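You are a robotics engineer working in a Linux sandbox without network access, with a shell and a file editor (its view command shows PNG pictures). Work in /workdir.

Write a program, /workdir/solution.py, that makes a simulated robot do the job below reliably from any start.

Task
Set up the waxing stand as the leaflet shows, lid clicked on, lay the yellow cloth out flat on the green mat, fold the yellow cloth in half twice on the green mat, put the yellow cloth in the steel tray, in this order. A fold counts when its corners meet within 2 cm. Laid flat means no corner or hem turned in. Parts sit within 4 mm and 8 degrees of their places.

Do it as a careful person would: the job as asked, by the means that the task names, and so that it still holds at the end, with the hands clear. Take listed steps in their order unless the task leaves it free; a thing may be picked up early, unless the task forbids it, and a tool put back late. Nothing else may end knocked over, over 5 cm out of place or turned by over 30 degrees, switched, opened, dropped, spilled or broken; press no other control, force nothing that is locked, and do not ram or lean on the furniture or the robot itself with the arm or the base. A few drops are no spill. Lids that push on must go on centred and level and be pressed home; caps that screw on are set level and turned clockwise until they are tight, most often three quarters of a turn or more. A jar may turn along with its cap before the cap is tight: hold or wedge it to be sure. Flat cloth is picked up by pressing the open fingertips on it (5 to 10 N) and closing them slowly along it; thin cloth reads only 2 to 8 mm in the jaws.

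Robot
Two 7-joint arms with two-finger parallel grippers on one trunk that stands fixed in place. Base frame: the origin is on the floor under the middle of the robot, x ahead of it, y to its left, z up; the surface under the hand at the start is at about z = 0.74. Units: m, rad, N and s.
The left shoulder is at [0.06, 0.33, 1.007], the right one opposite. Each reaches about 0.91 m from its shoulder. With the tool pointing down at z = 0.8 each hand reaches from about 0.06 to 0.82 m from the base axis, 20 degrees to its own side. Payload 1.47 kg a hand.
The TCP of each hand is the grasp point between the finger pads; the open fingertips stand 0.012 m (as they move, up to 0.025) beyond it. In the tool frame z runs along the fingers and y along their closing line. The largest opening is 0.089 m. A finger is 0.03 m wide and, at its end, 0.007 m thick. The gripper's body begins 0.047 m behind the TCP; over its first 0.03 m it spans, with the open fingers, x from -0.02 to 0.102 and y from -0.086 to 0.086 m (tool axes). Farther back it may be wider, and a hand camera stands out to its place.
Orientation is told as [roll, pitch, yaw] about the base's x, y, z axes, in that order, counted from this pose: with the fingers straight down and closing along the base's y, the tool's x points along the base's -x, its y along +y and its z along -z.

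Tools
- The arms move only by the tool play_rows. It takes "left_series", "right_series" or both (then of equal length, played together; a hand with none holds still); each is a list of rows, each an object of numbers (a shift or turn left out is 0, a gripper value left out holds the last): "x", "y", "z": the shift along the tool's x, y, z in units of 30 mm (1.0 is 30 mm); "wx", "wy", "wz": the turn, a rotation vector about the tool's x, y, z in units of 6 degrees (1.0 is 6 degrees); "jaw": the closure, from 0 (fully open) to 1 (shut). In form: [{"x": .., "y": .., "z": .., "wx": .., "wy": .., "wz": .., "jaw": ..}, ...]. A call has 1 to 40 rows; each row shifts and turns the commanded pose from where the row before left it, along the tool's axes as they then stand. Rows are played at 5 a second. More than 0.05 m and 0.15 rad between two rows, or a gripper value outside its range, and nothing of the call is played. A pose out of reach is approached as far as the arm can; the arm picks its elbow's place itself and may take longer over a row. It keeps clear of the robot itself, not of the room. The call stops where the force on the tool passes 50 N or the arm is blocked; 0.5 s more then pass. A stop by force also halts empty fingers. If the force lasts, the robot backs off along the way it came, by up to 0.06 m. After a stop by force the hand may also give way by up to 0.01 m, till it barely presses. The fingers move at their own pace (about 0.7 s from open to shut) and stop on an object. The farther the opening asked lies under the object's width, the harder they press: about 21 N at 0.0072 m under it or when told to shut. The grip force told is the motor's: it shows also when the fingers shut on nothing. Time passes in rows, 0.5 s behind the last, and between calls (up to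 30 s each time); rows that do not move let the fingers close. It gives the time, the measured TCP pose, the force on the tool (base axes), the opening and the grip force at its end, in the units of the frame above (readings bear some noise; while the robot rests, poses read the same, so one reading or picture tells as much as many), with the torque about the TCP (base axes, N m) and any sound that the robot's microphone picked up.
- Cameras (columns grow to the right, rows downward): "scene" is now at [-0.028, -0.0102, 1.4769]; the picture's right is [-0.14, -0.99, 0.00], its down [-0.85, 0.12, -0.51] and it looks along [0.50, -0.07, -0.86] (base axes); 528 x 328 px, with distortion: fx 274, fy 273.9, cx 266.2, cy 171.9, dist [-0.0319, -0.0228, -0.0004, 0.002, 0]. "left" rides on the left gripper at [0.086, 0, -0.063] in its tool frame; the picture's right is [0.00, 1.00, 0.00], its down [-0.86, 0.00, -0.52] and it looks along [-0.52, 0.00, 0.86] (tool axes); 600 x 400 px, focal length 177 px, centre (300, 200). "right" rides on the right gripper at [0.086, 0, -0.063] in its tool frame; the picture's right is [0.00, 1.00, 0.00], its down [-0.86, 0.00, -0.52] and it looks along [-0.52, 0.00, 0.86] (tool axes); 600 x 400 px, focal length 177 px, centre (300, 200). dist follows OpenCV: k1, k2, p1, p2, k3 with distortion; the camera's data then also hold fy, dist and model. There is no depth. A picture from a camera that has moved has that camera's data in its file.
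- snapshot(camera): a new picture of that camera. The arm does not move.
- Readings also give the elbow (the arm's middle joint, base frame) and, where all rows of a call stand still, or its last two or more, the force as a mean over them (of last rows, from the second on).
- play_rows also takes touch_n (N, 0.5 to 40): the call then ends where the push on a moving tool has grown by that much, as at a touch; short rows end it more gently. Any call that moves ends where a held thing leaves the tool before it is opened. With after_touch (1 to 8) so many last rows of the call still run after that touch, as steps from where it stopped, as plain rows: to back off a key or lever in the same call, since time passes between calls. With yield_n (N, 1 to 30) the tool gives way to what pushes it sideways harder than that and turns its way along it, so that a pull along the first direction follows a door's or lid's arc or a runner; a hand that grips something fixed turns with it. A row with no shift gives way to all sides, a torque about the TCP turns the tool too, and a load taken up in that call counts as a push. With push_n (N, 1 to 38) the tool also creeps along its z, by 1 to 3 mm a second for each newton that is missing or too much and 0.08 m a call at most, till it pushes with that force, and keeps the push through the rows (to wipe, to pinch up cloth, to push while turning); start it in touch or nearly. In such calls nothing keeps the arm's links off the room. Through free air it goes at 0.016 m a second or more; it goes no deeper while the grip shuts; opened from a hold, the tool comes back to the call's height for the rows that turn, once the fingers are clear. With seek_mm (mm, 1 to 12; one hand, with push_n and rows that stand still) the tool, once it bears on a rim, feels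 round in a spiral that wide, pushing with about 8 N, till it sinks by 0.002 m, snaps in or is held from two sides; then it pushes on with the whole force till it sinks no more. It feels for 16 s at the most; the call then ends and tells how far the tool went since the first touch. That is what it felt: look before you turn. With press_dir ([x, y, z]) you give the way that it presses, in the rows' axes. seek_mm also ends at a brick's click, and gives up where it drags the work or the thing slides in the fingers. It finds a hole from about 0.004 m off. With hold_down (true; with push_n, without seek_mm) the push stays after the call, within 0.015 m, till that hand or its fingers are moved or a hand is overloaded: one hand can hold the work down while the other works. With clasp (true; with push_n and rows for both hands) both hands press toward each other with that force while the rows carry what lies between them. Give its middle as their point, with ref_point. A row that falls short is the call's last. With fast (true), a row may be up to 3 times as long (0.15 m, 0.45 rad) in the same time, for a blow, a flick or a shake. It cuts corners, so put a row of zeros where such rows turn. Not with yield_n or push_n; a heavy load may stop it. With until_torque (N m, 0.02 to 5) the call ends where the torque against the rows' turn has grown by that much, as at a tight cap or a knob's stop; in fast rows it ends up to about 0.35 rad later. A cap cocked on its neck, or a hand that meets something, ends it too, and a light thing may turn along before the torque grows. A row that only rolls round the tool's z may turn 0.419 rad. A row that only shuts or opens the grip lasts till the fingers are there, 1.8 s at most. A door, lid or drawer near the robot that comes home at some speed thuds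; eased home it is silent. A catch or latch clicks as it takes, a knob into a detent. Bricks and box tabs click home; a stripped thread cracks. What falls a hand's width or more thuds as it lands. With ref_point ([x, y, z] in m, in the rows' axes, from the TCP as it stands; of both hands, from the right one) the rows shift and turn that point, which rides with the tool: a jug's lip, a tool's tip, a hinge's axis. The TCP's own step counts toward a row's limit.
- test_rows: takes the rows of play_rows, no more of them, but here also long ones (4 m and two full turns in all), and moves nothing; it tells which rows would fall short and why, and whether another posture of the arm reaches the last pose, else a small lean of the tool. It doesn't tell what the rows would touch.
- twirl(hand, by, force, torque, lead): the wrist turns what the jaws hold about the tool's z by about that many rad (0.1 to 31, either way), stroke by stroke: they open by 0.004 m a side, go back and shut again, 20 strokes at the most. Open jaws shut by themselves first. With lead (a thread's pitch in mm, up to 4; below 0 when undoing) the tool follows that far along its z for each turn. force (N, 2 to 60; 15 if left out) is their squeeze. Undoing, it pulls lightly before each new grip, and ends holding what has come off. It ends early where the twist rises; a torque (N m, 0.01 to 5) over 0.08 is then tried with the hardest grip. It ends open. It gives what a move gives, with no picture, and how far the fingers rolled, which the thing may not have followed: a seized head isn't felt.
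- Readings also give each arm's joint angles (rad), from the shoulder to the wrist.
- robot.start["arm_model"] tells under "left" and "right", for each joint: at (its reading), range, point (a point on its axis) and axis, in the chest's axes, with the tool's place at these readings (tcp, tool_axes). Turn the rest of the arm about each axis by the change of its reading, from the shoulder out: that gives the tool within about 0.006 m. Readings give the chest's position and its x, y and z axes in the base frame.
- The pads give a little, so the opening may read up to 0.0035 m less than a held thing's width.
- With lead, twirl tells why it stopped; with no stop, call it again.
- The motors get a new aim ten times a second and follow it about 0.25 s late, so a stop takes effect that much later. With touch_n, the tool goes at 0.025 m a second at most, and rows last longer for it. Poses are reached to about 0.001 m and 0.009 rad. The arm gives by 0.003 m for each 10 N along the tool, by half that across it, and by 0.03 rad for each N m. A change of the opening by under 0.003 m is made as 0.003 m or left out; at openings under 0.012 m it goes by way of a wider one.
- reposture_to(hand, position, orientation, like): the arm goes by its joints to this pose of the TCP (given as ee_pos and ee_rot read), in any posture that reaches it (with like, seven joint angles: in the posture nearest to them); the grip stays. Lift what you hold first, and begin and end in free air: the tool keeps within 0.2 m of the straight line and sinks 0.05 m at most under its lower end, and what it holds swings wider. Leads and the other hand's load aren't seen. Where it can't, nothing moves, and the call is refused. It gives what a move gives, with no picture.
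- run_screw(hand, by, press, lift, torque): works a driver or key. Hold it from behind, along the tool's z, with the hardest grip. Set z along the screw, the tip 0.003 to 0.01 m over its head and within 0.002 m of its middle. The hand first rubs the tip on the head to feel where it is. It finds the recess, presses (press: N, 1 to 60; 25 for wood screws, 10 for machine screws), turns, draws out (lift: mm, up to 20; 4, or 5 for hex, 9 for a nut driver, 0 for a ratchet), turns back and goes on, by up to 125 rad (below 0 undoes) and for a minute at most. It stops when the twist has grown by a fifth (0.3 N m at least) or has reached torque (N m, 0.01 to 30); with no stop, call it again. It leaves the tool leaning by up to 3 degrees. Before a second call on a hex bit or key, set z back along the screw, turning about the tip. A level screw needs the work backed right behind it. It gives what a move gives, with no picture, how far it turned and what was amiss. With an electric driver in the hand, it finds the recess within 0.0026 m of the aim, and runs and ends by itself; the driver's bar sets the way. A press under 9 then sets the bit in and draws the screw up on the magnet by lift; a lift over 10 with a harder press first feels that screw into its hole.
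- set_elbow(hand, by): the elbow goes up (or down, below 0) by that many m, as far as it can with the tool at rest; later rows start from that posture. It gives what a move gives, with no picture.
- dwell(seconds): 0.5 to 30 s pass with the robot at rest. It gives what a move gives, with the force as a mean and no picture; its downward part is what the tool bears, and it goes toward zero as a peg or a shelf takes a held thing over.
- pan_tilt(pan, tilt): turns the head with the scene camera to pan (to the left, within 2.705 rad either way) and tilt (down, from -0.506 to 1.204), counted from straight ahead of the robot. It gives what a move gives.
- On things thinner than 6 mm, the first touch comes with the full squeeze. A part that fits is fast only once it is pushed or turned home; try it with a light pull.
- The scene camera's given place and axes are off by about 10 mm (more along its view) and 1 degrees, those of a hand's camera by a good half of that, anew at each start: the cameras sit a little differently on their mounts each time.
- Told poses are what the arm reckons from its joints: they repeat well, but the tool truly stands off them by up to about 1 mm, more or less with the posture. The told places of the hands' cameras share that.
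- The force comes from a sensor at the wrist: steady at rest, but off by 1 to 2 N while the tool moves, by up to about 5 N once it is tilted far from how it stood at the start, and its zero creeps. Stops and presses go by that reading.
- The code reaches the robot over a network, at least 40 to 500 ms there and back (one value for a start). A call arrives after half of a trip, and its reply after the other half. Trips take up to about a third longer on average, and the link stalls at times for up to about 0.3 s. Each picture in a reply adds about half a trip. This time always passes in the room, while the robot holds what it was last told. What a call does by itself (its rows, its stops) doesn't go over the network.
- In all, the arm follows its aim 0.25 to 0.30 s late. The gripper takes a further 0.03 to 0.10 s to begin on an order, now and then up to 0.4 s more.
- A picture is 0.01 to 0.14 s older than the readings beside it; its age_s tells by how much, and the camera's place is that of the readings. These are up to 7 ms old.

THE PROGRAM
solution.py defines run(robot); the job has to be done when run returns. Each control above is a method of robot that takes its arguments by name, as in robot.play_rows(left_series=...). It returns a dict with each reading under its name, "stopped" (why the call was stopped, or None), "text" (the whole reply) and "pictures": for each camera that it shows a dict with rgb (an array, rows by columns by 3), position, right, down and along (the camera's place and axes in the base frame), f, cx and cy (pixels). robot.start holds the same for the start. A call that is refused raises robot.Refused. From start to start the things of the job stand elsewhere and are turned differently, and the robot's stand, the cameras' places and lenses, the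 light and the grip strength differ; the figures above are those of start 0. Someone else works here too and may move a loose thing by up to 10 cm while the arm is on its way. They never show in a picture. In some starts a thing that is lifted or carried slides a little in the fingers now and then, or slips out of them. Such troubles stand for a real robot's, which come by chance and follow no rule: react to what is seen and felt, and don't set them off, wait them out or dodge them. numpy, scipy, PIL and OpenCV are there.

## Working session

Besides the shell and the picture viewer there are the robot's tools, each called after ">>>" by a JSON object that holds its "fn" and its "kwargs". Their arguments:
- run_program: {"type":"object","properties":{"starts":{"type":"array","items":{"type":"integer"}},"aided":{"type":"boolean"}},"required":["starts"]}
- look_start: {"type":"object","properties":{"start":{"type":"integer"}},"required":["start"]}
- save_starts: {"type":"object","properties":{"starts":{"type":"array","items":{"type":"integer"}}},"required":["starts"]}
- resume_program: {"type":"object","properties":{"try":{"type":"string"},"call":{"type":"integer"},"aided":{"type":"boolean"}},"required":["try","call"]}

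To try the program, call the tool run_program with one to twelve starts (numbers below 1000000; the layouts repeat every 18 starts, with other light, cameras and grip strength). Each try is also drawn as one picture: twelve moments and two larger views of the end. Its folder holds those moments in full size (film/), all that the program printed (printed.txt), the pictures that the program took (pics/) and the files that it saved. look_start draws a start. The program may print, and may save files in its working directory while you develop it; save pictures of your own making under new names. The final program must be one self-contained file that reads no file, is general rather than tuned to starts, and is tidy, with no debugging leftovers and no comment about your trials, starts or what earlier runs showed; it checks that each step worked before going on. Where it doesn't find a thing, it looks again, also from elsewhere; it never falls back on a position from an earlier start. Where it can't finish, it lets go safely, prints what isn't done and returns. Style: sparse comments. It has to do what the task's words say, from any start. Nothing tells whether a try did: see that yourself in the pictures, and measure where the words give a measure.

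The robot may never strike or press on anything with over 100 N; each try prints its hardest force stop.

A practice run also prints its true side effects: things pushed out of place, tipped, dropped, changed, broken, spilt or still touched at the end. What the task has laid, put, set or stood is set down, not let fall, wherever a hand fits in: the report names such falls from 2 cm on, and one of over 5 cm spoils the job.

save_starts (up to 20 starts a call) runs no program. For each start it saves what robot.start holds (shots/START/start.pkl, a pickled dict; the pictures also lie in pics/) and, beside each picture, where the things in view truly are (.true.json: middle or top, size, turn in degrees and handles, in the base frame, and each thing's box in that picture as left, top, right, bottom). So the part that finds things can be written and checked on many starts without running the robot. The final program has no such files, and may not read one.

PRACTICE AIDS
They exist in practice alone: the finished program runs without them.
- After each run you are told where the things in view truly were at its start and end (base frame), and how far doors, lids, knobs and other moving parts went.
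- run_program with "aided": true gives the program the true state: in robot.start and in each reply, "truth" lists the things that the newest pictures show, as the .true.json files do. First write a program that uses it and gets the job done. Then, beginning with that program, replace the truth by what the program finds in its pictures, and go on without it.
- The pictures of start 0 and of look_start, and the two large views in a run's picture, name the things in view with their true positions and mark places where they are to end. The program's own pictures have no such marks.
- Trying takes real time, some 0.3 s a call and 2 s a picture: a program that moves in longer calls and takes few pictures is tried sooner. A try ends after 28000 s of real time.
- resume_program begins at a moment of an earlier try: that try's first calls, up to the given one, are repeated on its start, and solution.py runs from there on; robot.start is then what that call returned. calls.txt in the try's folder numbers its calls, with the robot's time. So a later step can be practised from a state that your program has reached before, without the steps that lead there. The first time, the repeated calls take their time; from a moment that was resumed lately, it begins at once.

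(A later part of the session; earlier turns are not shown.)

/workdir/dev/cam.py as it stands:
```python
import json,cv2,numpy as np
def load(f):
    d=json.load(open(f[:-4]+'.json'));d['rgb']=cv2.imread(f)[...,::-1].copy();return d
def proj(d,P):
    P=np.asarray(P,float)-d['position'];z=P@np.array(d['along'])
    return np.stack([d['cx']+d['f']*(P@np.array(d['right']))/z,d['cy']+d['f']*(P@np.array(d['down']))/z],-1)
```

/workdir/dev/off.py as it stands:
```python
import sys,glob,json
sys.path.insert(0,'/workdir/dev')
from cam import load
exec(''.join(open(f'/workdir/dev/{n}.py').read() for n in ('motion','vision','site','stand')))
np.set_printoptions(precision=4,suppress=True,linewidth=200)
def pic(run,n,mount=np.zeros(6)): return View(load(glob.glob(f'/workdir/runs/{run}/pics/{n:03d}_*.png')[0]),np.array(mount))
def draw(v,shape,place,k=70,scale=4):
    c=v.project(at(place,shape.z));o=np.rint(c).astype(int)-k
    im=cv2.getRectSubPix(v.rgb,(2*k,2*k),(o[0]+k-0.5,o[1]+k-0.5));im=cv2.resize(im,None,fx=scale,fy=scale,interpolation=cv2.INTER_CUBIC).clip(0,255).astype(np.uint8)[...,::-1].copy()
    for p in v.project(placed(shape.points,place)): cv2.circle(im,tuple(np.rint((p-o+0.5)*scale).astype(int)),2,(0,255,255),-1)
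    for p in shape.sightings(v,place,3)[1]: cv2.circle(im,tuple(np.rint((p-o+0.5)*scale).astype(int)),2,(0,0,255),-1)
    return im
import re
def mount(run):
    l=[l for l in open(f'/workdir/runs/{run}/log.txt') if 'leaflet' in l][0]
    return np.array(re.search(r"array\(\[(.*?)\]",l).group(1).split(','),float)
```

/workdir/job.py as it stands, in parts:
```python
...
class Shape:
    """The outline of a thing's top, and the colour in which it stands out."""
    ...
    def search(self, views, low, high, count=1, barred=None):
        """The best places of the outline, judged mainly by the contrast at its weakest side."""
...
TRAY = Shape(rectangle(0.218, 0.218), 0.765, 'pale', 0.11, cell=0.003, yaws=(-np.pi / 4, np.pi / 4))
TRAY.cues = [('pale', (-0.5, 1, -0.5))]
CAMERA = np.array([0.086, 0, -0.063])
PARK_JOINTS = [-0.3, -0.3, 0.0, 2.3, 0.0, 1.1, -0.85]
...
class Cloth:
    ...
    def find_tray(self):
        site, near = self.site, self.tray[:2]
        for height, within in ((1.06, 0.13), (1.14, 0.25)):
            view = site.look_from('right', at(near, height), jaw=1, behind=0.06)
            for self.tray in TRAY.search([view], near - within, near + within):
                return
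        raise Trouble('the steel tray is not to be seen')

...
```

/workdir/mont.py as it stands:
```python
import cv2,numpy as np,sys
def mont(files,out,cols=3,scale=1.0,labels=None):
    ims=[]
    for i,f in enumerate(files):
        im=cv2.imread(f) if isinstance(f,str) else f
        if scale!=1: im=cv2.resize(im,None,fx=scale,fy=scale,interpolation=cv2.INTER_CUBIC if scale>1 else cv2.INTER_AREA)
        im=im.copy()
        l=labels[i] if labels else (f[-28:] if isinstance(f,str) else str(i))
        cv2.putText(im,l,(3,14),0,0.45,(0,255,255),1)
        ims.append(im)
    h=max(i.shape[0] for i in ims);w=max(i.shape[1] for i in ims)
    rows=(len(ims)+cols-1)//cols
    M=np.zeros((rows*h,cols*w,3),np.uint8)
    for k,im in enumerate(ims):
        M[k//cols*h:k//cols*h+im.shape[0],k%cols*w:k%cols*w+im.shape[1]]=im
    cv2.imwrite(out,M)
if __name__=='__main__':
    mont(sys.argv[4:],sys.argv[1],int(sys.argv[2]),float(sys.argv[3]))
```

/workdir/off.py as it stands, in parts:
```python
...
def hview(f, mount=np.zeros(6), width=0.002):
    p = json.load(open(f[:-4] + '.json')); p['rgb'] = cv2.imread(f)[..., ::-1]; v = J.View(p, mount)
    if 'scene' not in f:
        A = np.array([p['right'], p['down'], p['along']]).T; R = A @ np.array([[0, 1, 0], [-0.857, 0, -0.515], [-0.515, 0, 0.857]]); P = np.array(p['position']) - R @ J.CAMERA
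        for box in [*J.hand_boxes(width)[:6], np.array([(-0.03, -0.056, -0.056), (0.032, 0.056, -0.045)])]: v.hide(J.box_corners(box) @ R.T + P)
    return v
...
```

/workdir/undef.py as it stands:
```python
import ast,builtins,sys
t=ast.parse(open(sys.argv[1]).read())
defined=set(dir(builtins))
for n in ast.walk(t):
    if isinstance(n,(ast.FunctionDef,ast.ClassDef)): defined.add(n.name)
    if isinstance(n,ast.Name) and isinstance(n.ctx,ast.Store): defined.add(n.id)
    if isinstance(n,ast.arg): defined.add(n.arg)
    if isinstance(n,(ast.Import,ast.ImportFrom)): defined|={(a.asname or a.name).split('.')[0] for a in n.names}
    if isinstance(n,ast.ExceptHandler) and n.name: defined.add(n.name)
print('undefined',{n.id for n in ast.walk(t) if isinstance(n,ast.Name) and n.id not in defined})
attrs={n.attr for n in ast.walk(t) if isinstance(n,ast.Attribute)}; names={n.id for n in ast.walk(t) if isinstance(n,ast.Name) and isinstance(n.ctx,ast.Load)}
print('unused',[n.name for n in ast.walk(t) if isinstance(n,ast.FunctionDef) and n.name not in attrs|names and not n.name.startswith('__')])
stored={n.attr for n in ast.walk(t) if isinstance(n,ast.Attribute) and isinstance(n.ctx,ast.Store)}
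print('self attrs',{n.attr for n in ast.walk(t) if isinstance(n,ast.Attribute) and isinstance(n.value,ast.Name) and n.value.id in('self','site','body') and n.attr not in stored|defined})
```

>>> {"fn": "run_program", "kwargs": {"starts": [192,193,194,195,196,197,198,199,200,201,202,203]}}

```text
start 192: the program ran to its end; ended at 302 s after 159 calls; force stops 0; side effects: none; picture: runs/129_start192/film.png
truly, at the start (base frame, m): wax pot middle [0.582, 0.282, 0.769], turned 9.0 degrees; felt dauber middle [0.607, 0.411, 0.777], turned -156.0 degrees; billet rest middle [0.574, 0.196, 0.767], turned 105.0 degrees; billet rest middle [0.786, 0.067, 0.767], turned 92.0 degrees; sample billet middle [0.707, 0.271, 0.752], turned -21.0 degrees; pot lid middle [0.728, 0.413, 0.748], turned -49.0 degrees; yellow cloth middle [0.616, -0.408, 0.763], its own corners [[0.575, -0.395, 0.745], [0.622, -0.512, 0.774], [0.632, -0.426, 0.775], [0.647, -0.272, 0.741]], 28% lying open; green mat top [0.535, -0.055, 0.743], turned -90.0 degrees; wax tray top [0.592, -0.426, 0.744], turned -53.0 degrees; steel tray middle [0.592, -0.426, 0.752], turned -53.0 degrees
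truly, at the end (base frame, m): wax pot middle [0.42, 0.366, 0.777], turned 12.0 degrees; felt dauber middle [0.651, 0.344, 0.759], turned 96.0 degrees; billet rest middle [0.574, 0.196, 0.767], turned 105.0 degrees; billet rest middle [0.786, 0.067, 0.767], turned 92.0 degrees; sample billet middle [0.707, 0.271, 0.752], turned -21.0 degrees; pot lid middle [0.42, 0.366, 0.806], turned -17.0 degrees; yellow cloth middle [0.616, -0.408, 0.763], its own corners [[0.575, -0.395, 0.745], [0.622, -0.512, 0.774], [0.632, -0.426, 0.775], [0.647, -0.272, 0.741]], 28% lying open; green mat top [0.535, -0.055, 0.743], turned -90.0 degrees; wax tray top [0.592, -0.426, 0.744], turned -53.0 degrees; steel tray middle [0.592, -0.426, 0.752], turned -53.0 degrees
Stopped because the dauber is not to be found. Not done: setting up the waxing stand; laying the cloth out flat, folding it twice and putting it in the tray.

start 193: the program ran to its end; ended at 1785 s after 944 calls; force stops 1, the hardest at 50 N; side effects: none; picture: runs/129_start193/film.png
truly, at the start (base frame, m): wax pot middle [0.39, 0.065, 0.769], turned 144.0 degrees; felt dauber middle [0.352, 0.239, 0.777], turned 171.0 degrees; billet rest middle [0.474, 0.129, 0.767], turned 16.0 degrees; billet rest middle [0.513, 0.044, 0.767], turned 92.0 degrees; sample billet middle [0.462, 0.292, 0.752], turned -26.0 degrees; pot lid middle [0.39, 0.167, 0.748], turned 93.0 degrees; yellow cloth middle [0.413, -0.595, 0.763], its own corners [[0.402, -0.554, 0.745], [0.33, -0.658, 0.774], [0.407, -0.618, 0.774], [0.544, -0.546, 0.741]], 28% lying open; green mat top [0.385, -0.205, 0.743], turned -90.0 degrees; wax tray top [0.385, -0.585, 0.744], turned -110.0 degrees; steel tray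 middle [0.385, -0.585, 0.752], turned -110.0 degrees; leaflet middle [0.706, 0.082, 0.873], turned -84.0 degrees
truly, at the end (base frame, m): wax pot middle [0.269, 0.215, 0.777], turned 99.0 degrees; felt dauber middle [0.27, 0.215, 0.811], turned 171.0 degrees; billet rest middle [0.269, 0.034, 0.775], turned -90.0 degrees; billet rest middle [0.27, 0.125, 0.775], turned 90.0 degrees; sample billet middle [0.269, 0.08, 0.8], turned 90.0 degrees; pot lid middle [0.269, 0.215, 0.806], turned -14.0 degrees; yellow cloth middle [0.451, -0.213, 0.747], its own corners [[0.377, -0.078, 0.749], [0.376, -0.082, 0.748], [0.365, -0.344, 0.744], [0.373, -0.329, 0.745]], 43% lying open; green mat top [0.385, -0.205, 0.743], turned -90.0 degrees; wax tray top [0.385, -0.585, 0.744], turned -110.0 degrees; steel tray middle [0.385, -0.585, 0.752], turned -110.0 degrees
Stopped because the cloth could not be laid out flat in time. Not done: laying the cloth out flat, folding it twice and putting it in the tray.

start 194: the program ran to its end; ended at 750 s after 396 calls; force stops 0; side effects: none; picture: runs/129_start194/film.png
truly, at the start (base frame, m): wax pot middle [0.729, 0.183, 0.769], turned 20.0 degrees; felt dauber middle [0.617, 0.3, 0.777], turned -9.0 degrees; billet rest middle [0.622, 0.207, 0.767], turned -168.0 degrees; billet rest middle [0.687, 0.314, 0.767], turned -13.0 degrees; sample billet middle [0.672, 0.467, 0.752], turned 160.0 degrees; pot lid middle [0.762, 0.295, 0.748], turned 145.0 degrees; yellow cloth middle [0.592, -0.4, 0.763], its own corners [[0.557, -0.374, 0.745], [0.566, -0.5, 0.774], [0.601, -0.422, 0.775], [0.664, -0.28, 0.741]], 28% lying open; green mat top [0.585, -0.055, 0.743], turned -90.0 degrees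; wax tray top [0.563, -0.409, 0.744], turned -71.0 degrees; steel tray middle [0.563, -0.409, 0.752], turned -71.0 degrees
truly, at the end (base frame, m): wax pot middle [0.471, 0.366, 0.777], turned 16.0 degrees; felt dauber middle [0.471, 0.366, 0.811], turned -12.0 degrees; billet rest middle [0.471, 0.185, 0.775], turned -90.0 degrees; billet rest middle [0.47, 0.275, 0.775], turned -90.0 degrees; sample billet middle [0.471, 0.231, 0.8], turned 90.0 degrees; pot lid middle [0.471, 0.366, 0.806], turned 145.0 degrees; yellow cloth middle [0.565, -0.404, 0.747], its own corners [[0.476, -0.358, 0.745], [0.471, -0.363, 0.747], [0.469, -0.349, 0.748], [0.473, -0.349, 0.748]], 27% lying open; green mat top [0.585, -0.055, 0.743], turned -90.0 degrees; wax tray top [0.563, -0.409, 0.744], turned -71.0 degrees; steel tray middle [0.563, -0.409, 0.752], turned -71.0 degrees
The stand is set up, and the cloth lies folded in the tray.

start 195: the program ran to its end; ended at 637 s after 342 calls; force stops 0; side effects: none; picture: runs/129_start195/film.png
truly, at the start (base frame, m): wax pot middle [0.618, 0.297, 0.769], turned -79.0 degrees; felt dauber middle [0.806, 0.279, 0.777], turned -155.0 degrees; billet rest middle [0.751, 0.431, 0.767], turned -137.0 degrees; billet rest middle [0.618, 0.213, 0.767], turned -84.0 degrees; sample billet middle [0.626, 0.474, 0.752], turned 157.0 degrees; pot lid middle [0.714, 0.281, 0.748], turned 78.0 degrees; yellow cloth middle [0.678, -0.36, 0.763], its own corners [[0.659, -0.321, 0.745], [0.608, -0.437, 0.774], [0.676, -0.383, 0.774], [0.797, -0.286, 0.741]], 28% lying open; green mat top [0.635, -0.005, 0.743], turned -90.0 degrees; steel tray middle [0.648, -0.355, 0.752], turned -99.0 degrees
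truly, at the end (base frame, m): wax pot middle [0.521, 0.416, 0.777], turned -73.0 degrees; felt dauber middle [0.52, 0.416, 0.811], turned -154.0 degrees; billet rest middle [0.519, 0.324, 0.775], turned -90.0 degrees; billet rest middle [0.52, 0.234, 0.775], turned -90.0 degrees; sample billet middle [0.52, 0.279, 0.8], turned 90.0 degrees; pot lid middle [0.521, 0.416, 0.806], turned 103.0 degrees; yellow cloth middle [0.646, -0.353, 0.747], its own corners [[0.584, -0.269, 0.745], [0.582, -0.279, 0.747], [0.579, -0.262, 0.745], [0.592, -0.262, 0.746]], 27% lying open; green mat top [0.635, -0.005, 0.743], turned -90.0 degrees; wax tray top [0.648, -0.355, 0.744], turned -99.0 degrees; steel tray middle [0.648, -0.355, 0.752], turned -99.0 degrees
The stand is set up, and the cloth lies folded in the tray.

start 196: the program ran to its end; ended at 904 s after 442 calls; force stops 0; side effects: none; picture: runs/129_start196/film.png
truly, at the start (base frame, m): wax pot middle [0.711, 0.229, 0.769], turned -58.0 degrees; felt dauber middle [0.756, 0.308, 0.777], turned -9.0 degrees; billet rest middle [0.586, 0.501, 0.767], turned 160.0 degrees; billet rest middle [0.729, 0.386, 0.767], turned 174.0 degrees; sample billet middle [0.638, 0.374, 0.752], turned -86.0 degrees; pot lid middle [0.603, 0.223, 0.748], turned -154.0 degrees; yellow cloth middle [0.58, -0.42, 0.763], its own corners [[0.564, -0.38, 0.745], [0.505, -0.492, 0.774], [0.576, -0.443, 0.774], [0.704, -0.356, 0.741]], 28% lying open; green mat top [0.585, -0.055, 0.743], turned -90.0 degrees; wax tray top [0.55, -0.413, 0.744], turned -103.0 degrees; steel tray middle [0.55, -0.413, 0.752], turned -103.0 degrees
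truly, at the end (base frame, m): wax pot middle [0.471, 0.364, 0.777], turned -50.0 degrees; felt dauber middle [0.471, 0.366, 0.811], turned -38.0 degrees; billet rest middle [0.471, 0.184, 0.775], turned 90.0 degrees; billet rest middle [0.47, 0.275, 0.775], turned -90.0 degrees; sample billet middle [0.47, 0.23, 0.8], turned 90.0 degrees; pot lid middle [0.471, 0.364, 0.806], turned -138.0 degrees; yellow cloth middle [0.543, -0.406, 0.747], its own corners [[0.485, -0.315, 0.746], [0.49, -0.319, 0.748], [0.477, -0.324, 0.745], [0.482, -0.317, 0.745]], 26% lying open; green mat top [0.585, -0.055, 0.743], turned -90.0 degrees; wax tray top [0.55, -0.413, 0.744], turned -103.0 degrees; steel tray middle [0.55, -0.413, 0.752], turned -103.0 degrees
The stand is set up, and the cloth lies folded in the tray.

start 197: the program ran to its end; ended at 1791 s after 757 calls; force stops 0; side effects: none; picture: runs/129_start197/film.png
truly, at the start (base frame, m): wax pot middle [0.663, 0.2, 0.769], turned -87.0 degrees; felt dauber middle [0.683, 0.424, 0.777], turned 177.0 degrees; billet rest middle [0.796, 0.21, 0.767], turned 28.0 degrees; billet rest middle [0.88, 0.437, 0.767], turned -88.0 degrees; sample billet middle [0.722, 0.504, 0.752], turned 179.0 degrees; pot lid middle [0.678, 0.349, 0.748], turned 13.0 degrees; yellow cloth middle [0.692, -0.397, 0.763], its own corners [[0.659, -0.37, 0.745], [0.662, -0.496, 0.774], [0.7, -0.42, 0.775], [0.769, -0.28, 0.741]], 28% lying open; green mat top [0.685, -0.055, 0.743], turned -90.0 degrees; steel tray middle [0.663, -0.405, 0.752], turned -74.0 degrees
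truly, at the end (base frame, m): wax pot middle [0.571, 0.366, 0.777], turned -78.0 degrees; felt dauber middle [0.571, 0.366, 0.811], turned 177.0 degrees; billet rest middle [0.571, 0.185, 0.775], turned 90.0 degrees; billet rest middle [0.571, 0.275, 0.775], turned -90.0 degrees; sample billet middle [0.571, 0.232, 0.8], turned 90.0 degrees; pot lid middle [0.571, 0.366, 0.806], turned 74.0 degrees; yellow cloth middle [0.615, -0.064, 0.746], its own corners [[0.768, -0.223, 0.744], [0.487, -0.215, 0.74], [0.467, 0.083, 0.743], [0.76, 0.09, 0.749]], 90% lying open; green mat top [0.685, -0.055, 0.743], turned -90.0 degrees; wax tray top [0.689, -0.364, 0.744], turned -92.0 degrees
Stopped because the cloth could not be laid out flat in time. Not done: laying the cloth out flat, folding it twice and putting it in the tray.

start 198: the program ran to its end; ended at 996 s after 468 calls; force stops 3, the hardest at 50 N; side effects: none; picture: runs/129_start198/film.png
truly, at the start (base frame, m): wax pot middle [0.537, 0.386, 0.769], turned -16.0 degrees; felt dauber middle [0.383, 0.382, 0.777], turned -5.0 degrees; billet rest middle [0.43, 0.245, 0.767], turned 23.0 degrees; billet rest middle [0.6, 0.287, 0.767], turned -104.0 degrees; sample billet middle [0.55, 0.465, 0.752], turned 175.0 degrees; pot lid middle [0.51, 0.237, 0.748], turned -161.0 degrees; yellow cloth middle [0.429, -0.445, 0.763], its own corners [[0.423, -0.402, 0.745], [0.339, -0.497, 0.774], [0.42, -0.467, 0.774], [0.565, -0.412, 0.741]], 28% lying open; green mat top [0.435, -0.055, 0.743], turned -90.0 degrees; wax tray top [0.403, -0.431, 0.744], turned -117.0 degrees; steel tray middle [0.403, -0.431, 0.752], turned -117.0 degrees; leaflet middle [0.789, 0.153,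 0.873], turned -90.0 degrees
truly, at the end (base frame, m): wax pot middle [0.32, 0.364, 0.777], turned -9.0 degrees; felt dauber middle [0.32, 0.363, 0.811], turned -20.0 degrees; billet rest middle [0.32, 0.275, 0.775], turned 90.0 degrees; billet rest middle [0.32, 0.184, 0.775], turned -90.0 degrees; sample billet middle [0.321, 0.23, 0.8], turned -90.0 degrees; pot lid middle [0.32, 0.364, 0.806], turned -175.0 degrees; yellow cloth middle [0.399, -0.433, 0.747], its own corners [[0.372, -0.327, 0.746], [0.377, -0.329, 0.747], [0.374, -0.333, 0.748], [0.365, -0.335, 0.746]], 26% lying open; green mat top [0.435, -0.055, 0.743], turned -90.0 degrees; wax tray top [0.403, -0.431, 0.744], turned -117.0 degrees; steel tray middle [0.403, -0.431, 0.752], turned -117.0 degrees
The stand is set up, and the cloth lies folded in the tray.

start 199: the program ran to its end; ended at 735 s after 318 calls; force stops 0; side effects: none; picture: runs/129_start199/film.png
truly, at the start (base frame, m): wax pot middle [0.611, 0.297, 0.769], turned 100.0 degrees; felt dauber middle [0.787, 0.364, 0.777], turned -57.0 degrees; billet rest middle [0.67, 0.366, 0.767], turned 3.0 degrees; billet rest middle [0.548, 0.354, 0.767], turned 21.0 degrees; sample billet middle [0.752, 0.532, 0.752], turned 158.0 degrees; pot lid middle [0.632, 0.469, 0.748], turned 85.0 degrees; yellow cloth middle [0.579, -0.31, 0.763], its own corners [[0.543, -0.287, 0.745], [0.561, -0.412, 0.774], [0.59, -0.331, 0.774], [0.642, -0.185, 0.741]], 28% lying open; green mat top [0.585, 0.045, 0.743], turned -90.0 degrees; wax tray top [0.551, -0.322, 0.744], turned -67.0 degrees; steel tray middle [0.551, -0.322, 0.752], turned -67.0 degrees
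truly, at the end (base frame, m): wax pot middle [0.471, 0.465, 0.777], turned 100.0 degrees; felt dauber middle [0.472, 0.466, 0.811], turned -57.0 degrees; billet rest middle [0.471, 0.285, 0.775], turned 90.0 degrees; billet rest middle [0.471, 0.375, 0.775], turned 90.0 degrees; sample billet middle [0.471, 0.33, 0.8], turned -90.0 degrees; pot lid middle [0.471, 0.465, 0.806], turned 85.0 degrees; yellow cloth middle [0.55, -0.326, 0.746], its own corners [[0.45, -0.289, 0.745], [0.452, -0.286, 0.747], [0.451, -0.285, 0.746], [0.452, -0.285, 0.745]], 26% lying open; green mat top [0.585, 0.045, 0.743], turned -90.0 degrees; wax tray top [0.552, -0.322, 0.744], turned -67.0 degrees; steel tray middle [0.552, -0.322, 0.752], turned -67.0 degrees
The stand is set up, and the cloth lies folded in the tray.

start 200: the program ran to its end; ended at 740 s after 313 calls; force stops 0; side effects: none; picture: runs/129_start200/film.png
truly, at the start (base frame, m): wax pot middle [0.701, 0.365, 0.769], turned 83.0 degrees; felt dauber middle [0.529, 0.352, 0.777], turned 49.0 degrees; billet rest middle [0.607, 0.37, 0.767], turned 159.0 degrees; billet rest middle [0.496, 0.576, 0.767], turned -34.0 degrees; sample billet middle [0.61, 0.521, 0.752], turned -78.0 degrees; pot lid middle [0.716, 0.48, 0.748], turned 97.0 degrees; yellow cloth middle [0.589, -0.305, 0.763], its own corners [[0.555, -0.279, 0.745], [0.562, -0.406, 0.774], [0.598, -0.327, 0.775], [0.662, -0.186, 0.741]], 28% lying open; green mat top [0.535, 0.045, 0.743], turned -90.0 degrees; steel tray middle [0.56, -0.314, 0.752], turned -72.0 degrees
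truly, at the end (base frame, m): wax pot middle [0.419, 0.465, 0.777], turned 87.0 degrees; felt dauber middle [0.419, 0.465, 0.811], turned 41.0 degrees; billet rest middle [0.42, 0.375, 0.775], turned -90.0 degrees; billet rest middle [0.42, 0.284, 0.775], turned -90.0 degrees; sample billet middle [0.42, 0.329, 0.8], turned -90.0 degrees; pot lid middle [0.419, 0.465, 0.806], turned 171.0 degrees; yellow cloth middle [0.497, 0.026, 0.747], its own corners [[0.428, 0.095, 0.744], [0.428, 0.102, 0.748], [0.414, 0.106, 0.75], [0.428, 0.102, 0.746]], 27% lying open; green mat top [0.535, 0.045, 0.743], turned -90.0 degrees; wax tray top [0.56, -0.314, 0.744], turned -72.0 degrees; steel tray middle [0.56, -0.314, 0.752], turned -72.0 degrees
Stopped because the steel tray is not to be seen. Not done: laying the cloth out flat, folding it twice and putting it in the tray.

start 201: the program ran to its end; ended at 675 s after 337 calls; force stops 0; side effects: none; picture: runs/129_start201/film.png
truly, at the start (base frame, m): wax pot middle [0.668, 0.324, 0.769], turned -151.0 degrees; felt dauber middle [0.482, 0.424, 0.777], turned -149.0 degrees; billet rest middle [0.518, 0.512, 0.767], turned -102.0 degrees; billet rest middle [0.57, 0.411, 0.767], turned -175.0 degrees; sample billet middle [0.655, 0.567, 0.752], turned -101.0 degrees; pot lid middle [0.642, 0.42, 0.748], turned -179.0 degrees; yellow cloth middle [0.484, -0.259, 0.763], its own corners [[0.457, -0.226, 0.745], [0.436, -0.351, 0.774], [0.489, -0.282, 0.774], [0.582, -0.158, 0.741]], 28% lying open; green mat top [0.485, 0.095, 0.743], turned -90.0 degrees; wax tray top [0.454, -0.261, 0.744], turned -84.0 degrees; steel tray middle [0.454, -0.261, 0.752], turned -84.0 degrees
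truly, at the end (base frame, m): wax pot middle [0.371, 0.515, 0.777], turned -155.0 degrees; felt dauber middle [0.373, 0.515, 0.811], turned -151.0 degrees; billet rest middle [0.371, 0.335, 0.775], turned -90.0 degrees; billet rest middle [0.37, 0.425, 0.775], turned -90.0 degrees; sample billet middle [0.37, 0.379, 0.8], turned -90.0 degrees; pot lid middle [0.371, 0.515, 0.806], turned -179.0 degrees; yellow cloth middle [0.454, -0.263, 0.748], its own corners [[0.374, -0.206, 0.751], [0.372, -0.192, 0.749], [0.37, -0.191, 0.745], [0.382, -0.196, 0.745]], 25% lying open; green mat top [0.485, 0.095, 0.743], turned -90.0 degrees; wax tray top [0.454, -0.261, 0.744], turned -84.0 degrees; steel tray middle [0.454, -0.261, 0.752], turned -84.0 degrees
The stand is set up, and the cloth lies folded in the tray.

start 202: the program ran to its end; ended at 651 s after 328 calls; force stops 0; side effects: none; picture: runs/129_start202/film.png
truly, at the start (base frame, m): wax pot middle [0.55, 0.23, 0.769], turned -114.0 degrees; felt dauber middle [0.403, 0.469, 0.777], turned 83.0 degrees; billet rest middle [0.614, 0.436, 0.767], turned 129.0 degrees; billet rest middle [0.428, 0.322, 0.767], turned 110.0 degrees; sample billet middle [0.57, 0.336, 0.752], turned -4.0 degrees; pot lid middle [0.431, 0.243, 0.748], turned -30.0 degrees; yellow cloth middle [0.407, -0.399, 0.763], its own corners [[0.386, -0.362, 0.745], [0.343, -0.481, 0.774], [0.407, -0.423, 0.774], [0.521, -0.317, 0.741]], 28% lying open; green mat top [0.435, -0.055, 0.743], turned -90.0 degrees; wax tray top [0.377, -0.396, 0.744], turned -95.0 degrees; steel tray middle [0.377, -0.396, 0.752], turned -95.0 degrees
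truly, at the end (base frame, m): wax pot middle [0.321, 0.364, 0.777], turned -113.0 degrees; felt dauber middle [0.321, 0.364, 0.811], turned 84.0 degrees; billet rest middle [0.32, 0.185, 0.775], turned 90.0 degrees; billet rest middle [0.321, 0.274, 0.775], turned 90.0 degrees; sample billet middle [0.321, 0.229, 0.8], turned 90.0 degrees; pot lid middle [0.321, 0.364, 0.806], turned -15.0 degrees; yellow cloth middle [0.38, -0.391, 0.747], its own corners [[0.309, -0.321, 0.752], [0.318, -0.3, 0.748], [0.32, -0.3, 0.745], [0.321, -0.307, 0.745]], 27% lying open; green mat top [0.435, -0.055, 0.743], turned -90.0 degrees; wax tray top [0.377, -0.396, 0.744], turned -95.0 degrees; steel tray middle [0.377, -0.396, 0.752], turned -95.0 degrees
The stand is set up, and the cloth lies folded in the tray.

start 203: the program ran to its end; ended at 864 s after 447 calls; force stops 0; side effects: none; picture: runs/129_start203/film.png
truly, at the start (base frame, m): wax pot middle [0.645, 0.593, 0.769], turned 171.0 degrees; felt dauber middle [0.558, 0.319, 0.777], turned 96.0 degrees; billet rest middle [0.49, 0.291, 0.767], turned -19.0 degrees; billet rest middle [0.683, 0.303, 0.767], turned 90.0 degrees; sample billet middle [0.665, 0.46, 0.752], turned 140.0 degrees; pot lid middle [0.53, 0.524, 0.748], turned 108.0 degrees; yellow cloth middle [0.611, -0.278, 0.763], its own corners [[0.587, -0.243, 0.745], [0.554, -0.365, 0.774], [0.613, -0.302, 0.774], [0.719, -0.189, 0.741]], 28% lying open; green mat top [0.535, 0.045, 0.743], turned -90.0 degrees; wax tray top [0.581, -0.278, 0.744], turned -90.0 degrees; steel tray middle [0.581, -0.278, 0.752], turned -90.0 degrees
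truly, at the end (base frame, m): wax pot middle [0.421, 0.465, 0.777], turned 178.0 degrees; felt dauber middle [0.42, 0.466, 0.811], turned 99.0 degrees; billet rest middle [0.419, 0.285, 0.775], turned 90.0 degrees; billet rest middle [0.419, 0.375, 0.775], turned 90.0 degrees; sample billet middle [0.419, 0.332, 0.8], turned -90.0 degrees; pot lid middle [0.421, 0.465, 0.806], turned 106.0 degrees; yellow cloth middle [0.585, -0.279, 0.747], its own corners [[0.518, -0.207, 0.745], [0.509, -0.208, 0.749], [0.505, -0.195, 0.749], [0.519, -0.196, 0.746]], 27% lying open; green mat top [0.535, 0.045, 0.743], turned -90.0 degrees; wax tray top [0.581, -0.278, 0.744], turned -90.0 degrees; steel tray middle [0.581, -0.278, 0.752], turned -90.0 degrees
The stand is set up, and the cloth lies folded in the tray.
```

```bash
cd /workdir; cat > tr.py <<'E'
import off, plans, numpy as np, glob, copy
J=off.J
fs=sorted(glob.glob('runs/129_start200/pics/*_right.png'),key=lambda f:int(f.split('/')[-1].split('_')[0]))
print(*fs[-2:])
near=np.array([0.56,-0.314])
for f in fs[-2:]:
    v=off.hview(f)
    for least in (0.11,0.09,0.07,0.05):
        T=copy.copy(J.TRAY); T.least=least
        print(f[-14:],v.position.round(3),least,[x.round(3) for x in T.search([v],near-0.13,near+0.13,2)])
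from mont import mont
g=sorted(glob.glob('runs/129_start192/pics/*_left.png'),key=lambda f:int(f.split('/')[-1].split('_')[0]))
mont(fs[-2:]+sorted(glob.glob('runs/129_start192/film/*.png'))[4:8],'m1.png',3,0.75)
E
timeout 40 python3 tr.py; sed -n 56,100p runs/129_start192/calls.txt | tr '\n' ';'; grep -n "def view_heap" -A16 job.py
```

```text
runs/129_start200/pics/355_right.png runs/129_start200/pics/357_right.png
/355_right.png [ 0.56  -0.253  1.06 ] 0.11 []
/355_right.png [ 0.56  -0.253  1.06 ] 0.09 []
/355_right.png [ 0.56  -0.253  1.06 ] 0.07 []
/355_right.png [ 0.56  -0.253  1.06 ] 0.05 []
/357_right.png [ 0.56  -0.253  1.14 ] 0.11 []
/357_right.png [ 0.56  -0.253  1.14 ] 0.09 []
/357_right.png [ 0.56  -0.253  1.14 ] 0.07 []
/357_right.png [ 0.56  -0.253  1.14 ] 0.05 []
56 98.2 s play_rows;57 98.3 s snapshot;58 100.3 s play_rows;59 102.7 s play_rows;60 103.6 s play_rows;61 104.7 s play_rows;62 110.0 s play_rows;63 112.8 s play_rows;64 113.9 s play_rows;65 115.0 s play_rows;66 116.1 s play_rows;67 117.2 s play_rows;68 118.2 s play_rows;69 119.3 s play_rows;70 120.6 s play_rows;71 121.4 s play_rows;72 123.7 s play_rows;73 125.0 s play_rows;74 127.3 s play_rows;75 127.4 s snapshot;76 130.2 s play_rows;77 130.3 s snapshot;78 133.1 s play_rows;79 133.2 s snapshot;80 135.8 s play_rows;81 138.3 s play_rows;82 139.2 s play_rows;83 140.2 s play_rows;84 143.3 s play_rows;85 145.8 s play_rows;86 145.9 s snapshot;87 150.5 s play_rows;88 150.6 s snapshot;89 154.6 s play_rows;90 154.7 s snapshot;91 160.2 s play_rows;92 160.3 s snapshot;93 162.2 s play_rows;94 162.4 s snapshot;95 167.6 s play_rows;96 167.7 s snapshot;97 171.4 s play_rows;98 171.6 s snapshot;99 176.3 s play_rows;100 176.4 s snapshot;1401:    def view_heap(self, z=TABLE + 0.015):
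1402-        """Finds the cloth, and the tray too if the cloth lies at it."""
1403-        site, point = self.site, self.find() if self.whereabouts is None else self.whereabouts
1404-        for attempt in range(4):
1405-            view = site.look_from('right', at(point, 1.08 + 0.03 * attempt), jaw=1, behind=0.06)
1406-            if self.tray is None or self.over_rim(point)[0] < 0.03:
1407-                self.tray = next(iter(TRAY.search([view], point - 0.12, point + 0.12)), self.tray)
1408-            seen = Silhouette([view], point, 0.27, z, least=0.45)
1409-            if seen and seen.whole and self.tray is not None:
1410-                break
1411-            point = seen.centre if seen else self.find()
1412-        if not seen or self.tray is None:
1413-            raise Trouble(f'the {"steel tray" if seen else "yellow cloth"} is not to be seen')
1414-        self.whereabouts = seen.centre
1415-        return seen
1416-
1417-    def over_rim(self, point):
```

View /workdir/m1.png

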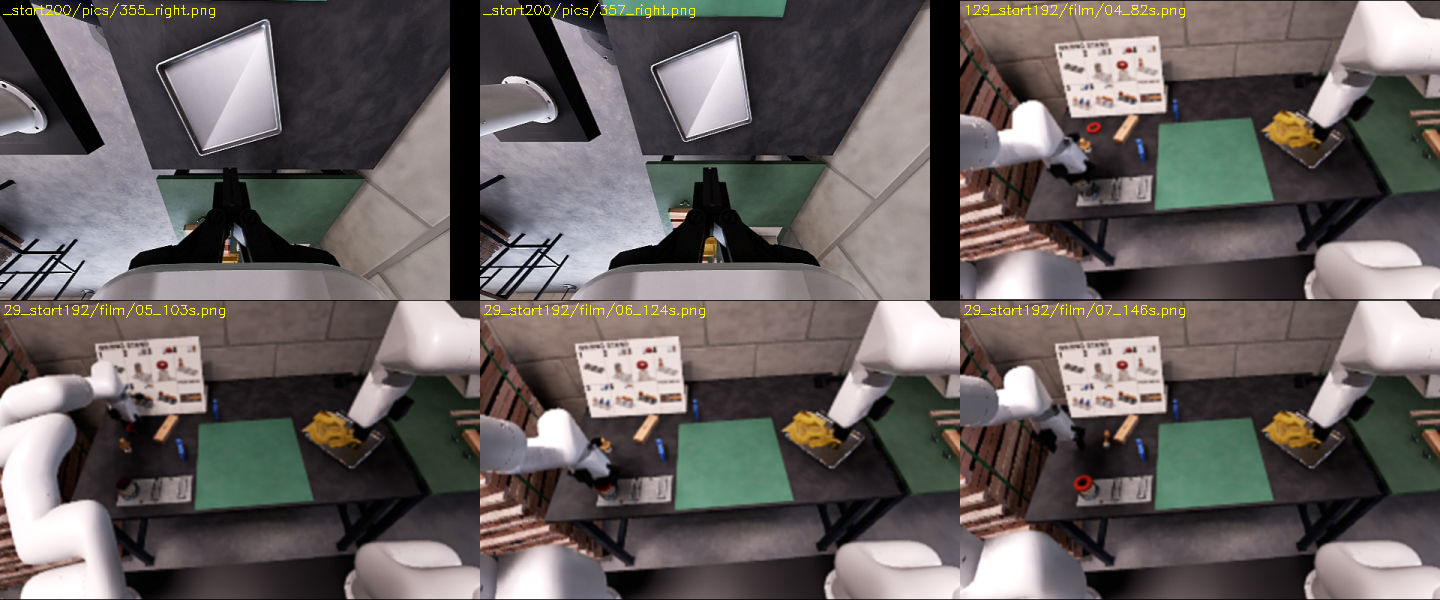

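```bash
cd /workdir && python3 - <<'E'
s=open('job.py').read()
a="TRAY.cues = [('pale', (-0.5, 1, -0.5))]\n"
assert s.count(a)==1
s=s.replace(a,a+"GLARING_TRAY = Shape(TRAY.outline, TRAY.z, 'pale', 0.3, cell=0.003, yaws=(-np.pi / 4, np.pi / 4))\n")
a='''            for self.tray in TRAY.search([view], near - within, near + within):
                return
'''
assert s.count(a)==1
s=s.replace(a,'''            for shape in (TRAY, GLARING_TRAY):
                for self.tray in shape.search([view], near - within, near + within):
                    return
''')
open('job.py','w').write(s)
E
cat > tr.py <<'E'
import off, numpy as np, glob
J=off.J
for run,true,ks in (('129_start200',(0.56,-0.314,18),(-2,-1)),('129_start194',(0.563,-0.409,19),(-2,)),('129_start195',(0.648,-0.355,-9),(-2,)),('129_start199',(0.552,-0.322,23),(-2,)),('129_start202',(0.377,-0.396,-5),(-2,)),('129_start203',(0.581,-0.278,0),(-2,))):
    fs=sorted(glob.glob(f'runs/{run}/pics/*_right.png'),key=lambda f:int(f.split('/')[-1].split('_')[0]))
    near=np.array(true[:2])
    for k in ks:
        v=off.hview(fs[k])
        print(run,true,[[((x[:2]-near)*1000).round().tolist()+[round(np.degrees(x[2]))] for x in S.search([v],near-0.13,near+0.13)] for S in (J.TRAY,J.GLARING_TRAY)])
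E
timeout 40 python3 tr.py; python3 undef.py job.py; awk 'length>120' job.py
```

```text
129_start200 (0.56, -0.314, 18) [[], [[-1.0, -1.0, 17]]]
129_start200 (0.56, -0.314, 18) [[], [[-1.0, -4.0, 17]]]
129_start194 (0.563, -0.409, 19) [[[-4.0, -4.0, 17]], []]
129_start195 (0.648, -0.355, -9) [[[2.0, -4.0, -9]], [[-1.0, -7.0, -9]]]
129_start199 (0.552, -0.322, 23) [[[2.0, -4.0, 22]], [[-1.0, -13.0, 22]]]
129_start202 (0.377, -0.396, -5) [[], [[-10.0, -4.0, -5]]]
129_start203 (0.581, -0.278, 0) [[[-1.0, 14.0, 0]], [[-4.0, -7.0, 0]]]
undefined set()
unused ['run']
self attrs set()
```

```bash
cd /workdir && cp job.py solution.py && diff job_v3.py solution.py; python3 -c "import solution; print(solution.run)"; grep -n "pickle\|open(\|truth\|imwrite" solution.py; grep -n "#" solution.py; timeout 60 python3 mock.py 2>&1 | tail -1
```

```text
464a465
> GLARING_TRAY = Shape(TRAY.outline, TRAY.z, 'pale', 0.3, cell=0.003, yaws=(-np.pi / 4, np.pi / 4))
1745,1746c1746,1748
<             for self.tray in TRAY.search([view], near - within, near + within):
<                 return
---
>             for shape in (TRAY, GLARING_TRAY):
>                 for self.tray in shape.search([view], near - within, near + within):
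>                     return
<function run at 0x7f50a8838d60>
1071:LEAD = 0.003  # the last fold lies this far off the middle, as drawing the cloth into the tray pulls its upper half back
1544:        elif first and 0.23 < seen.share < 0.33:  # folded twice: its corners lie at the near left
 open True True 800
```

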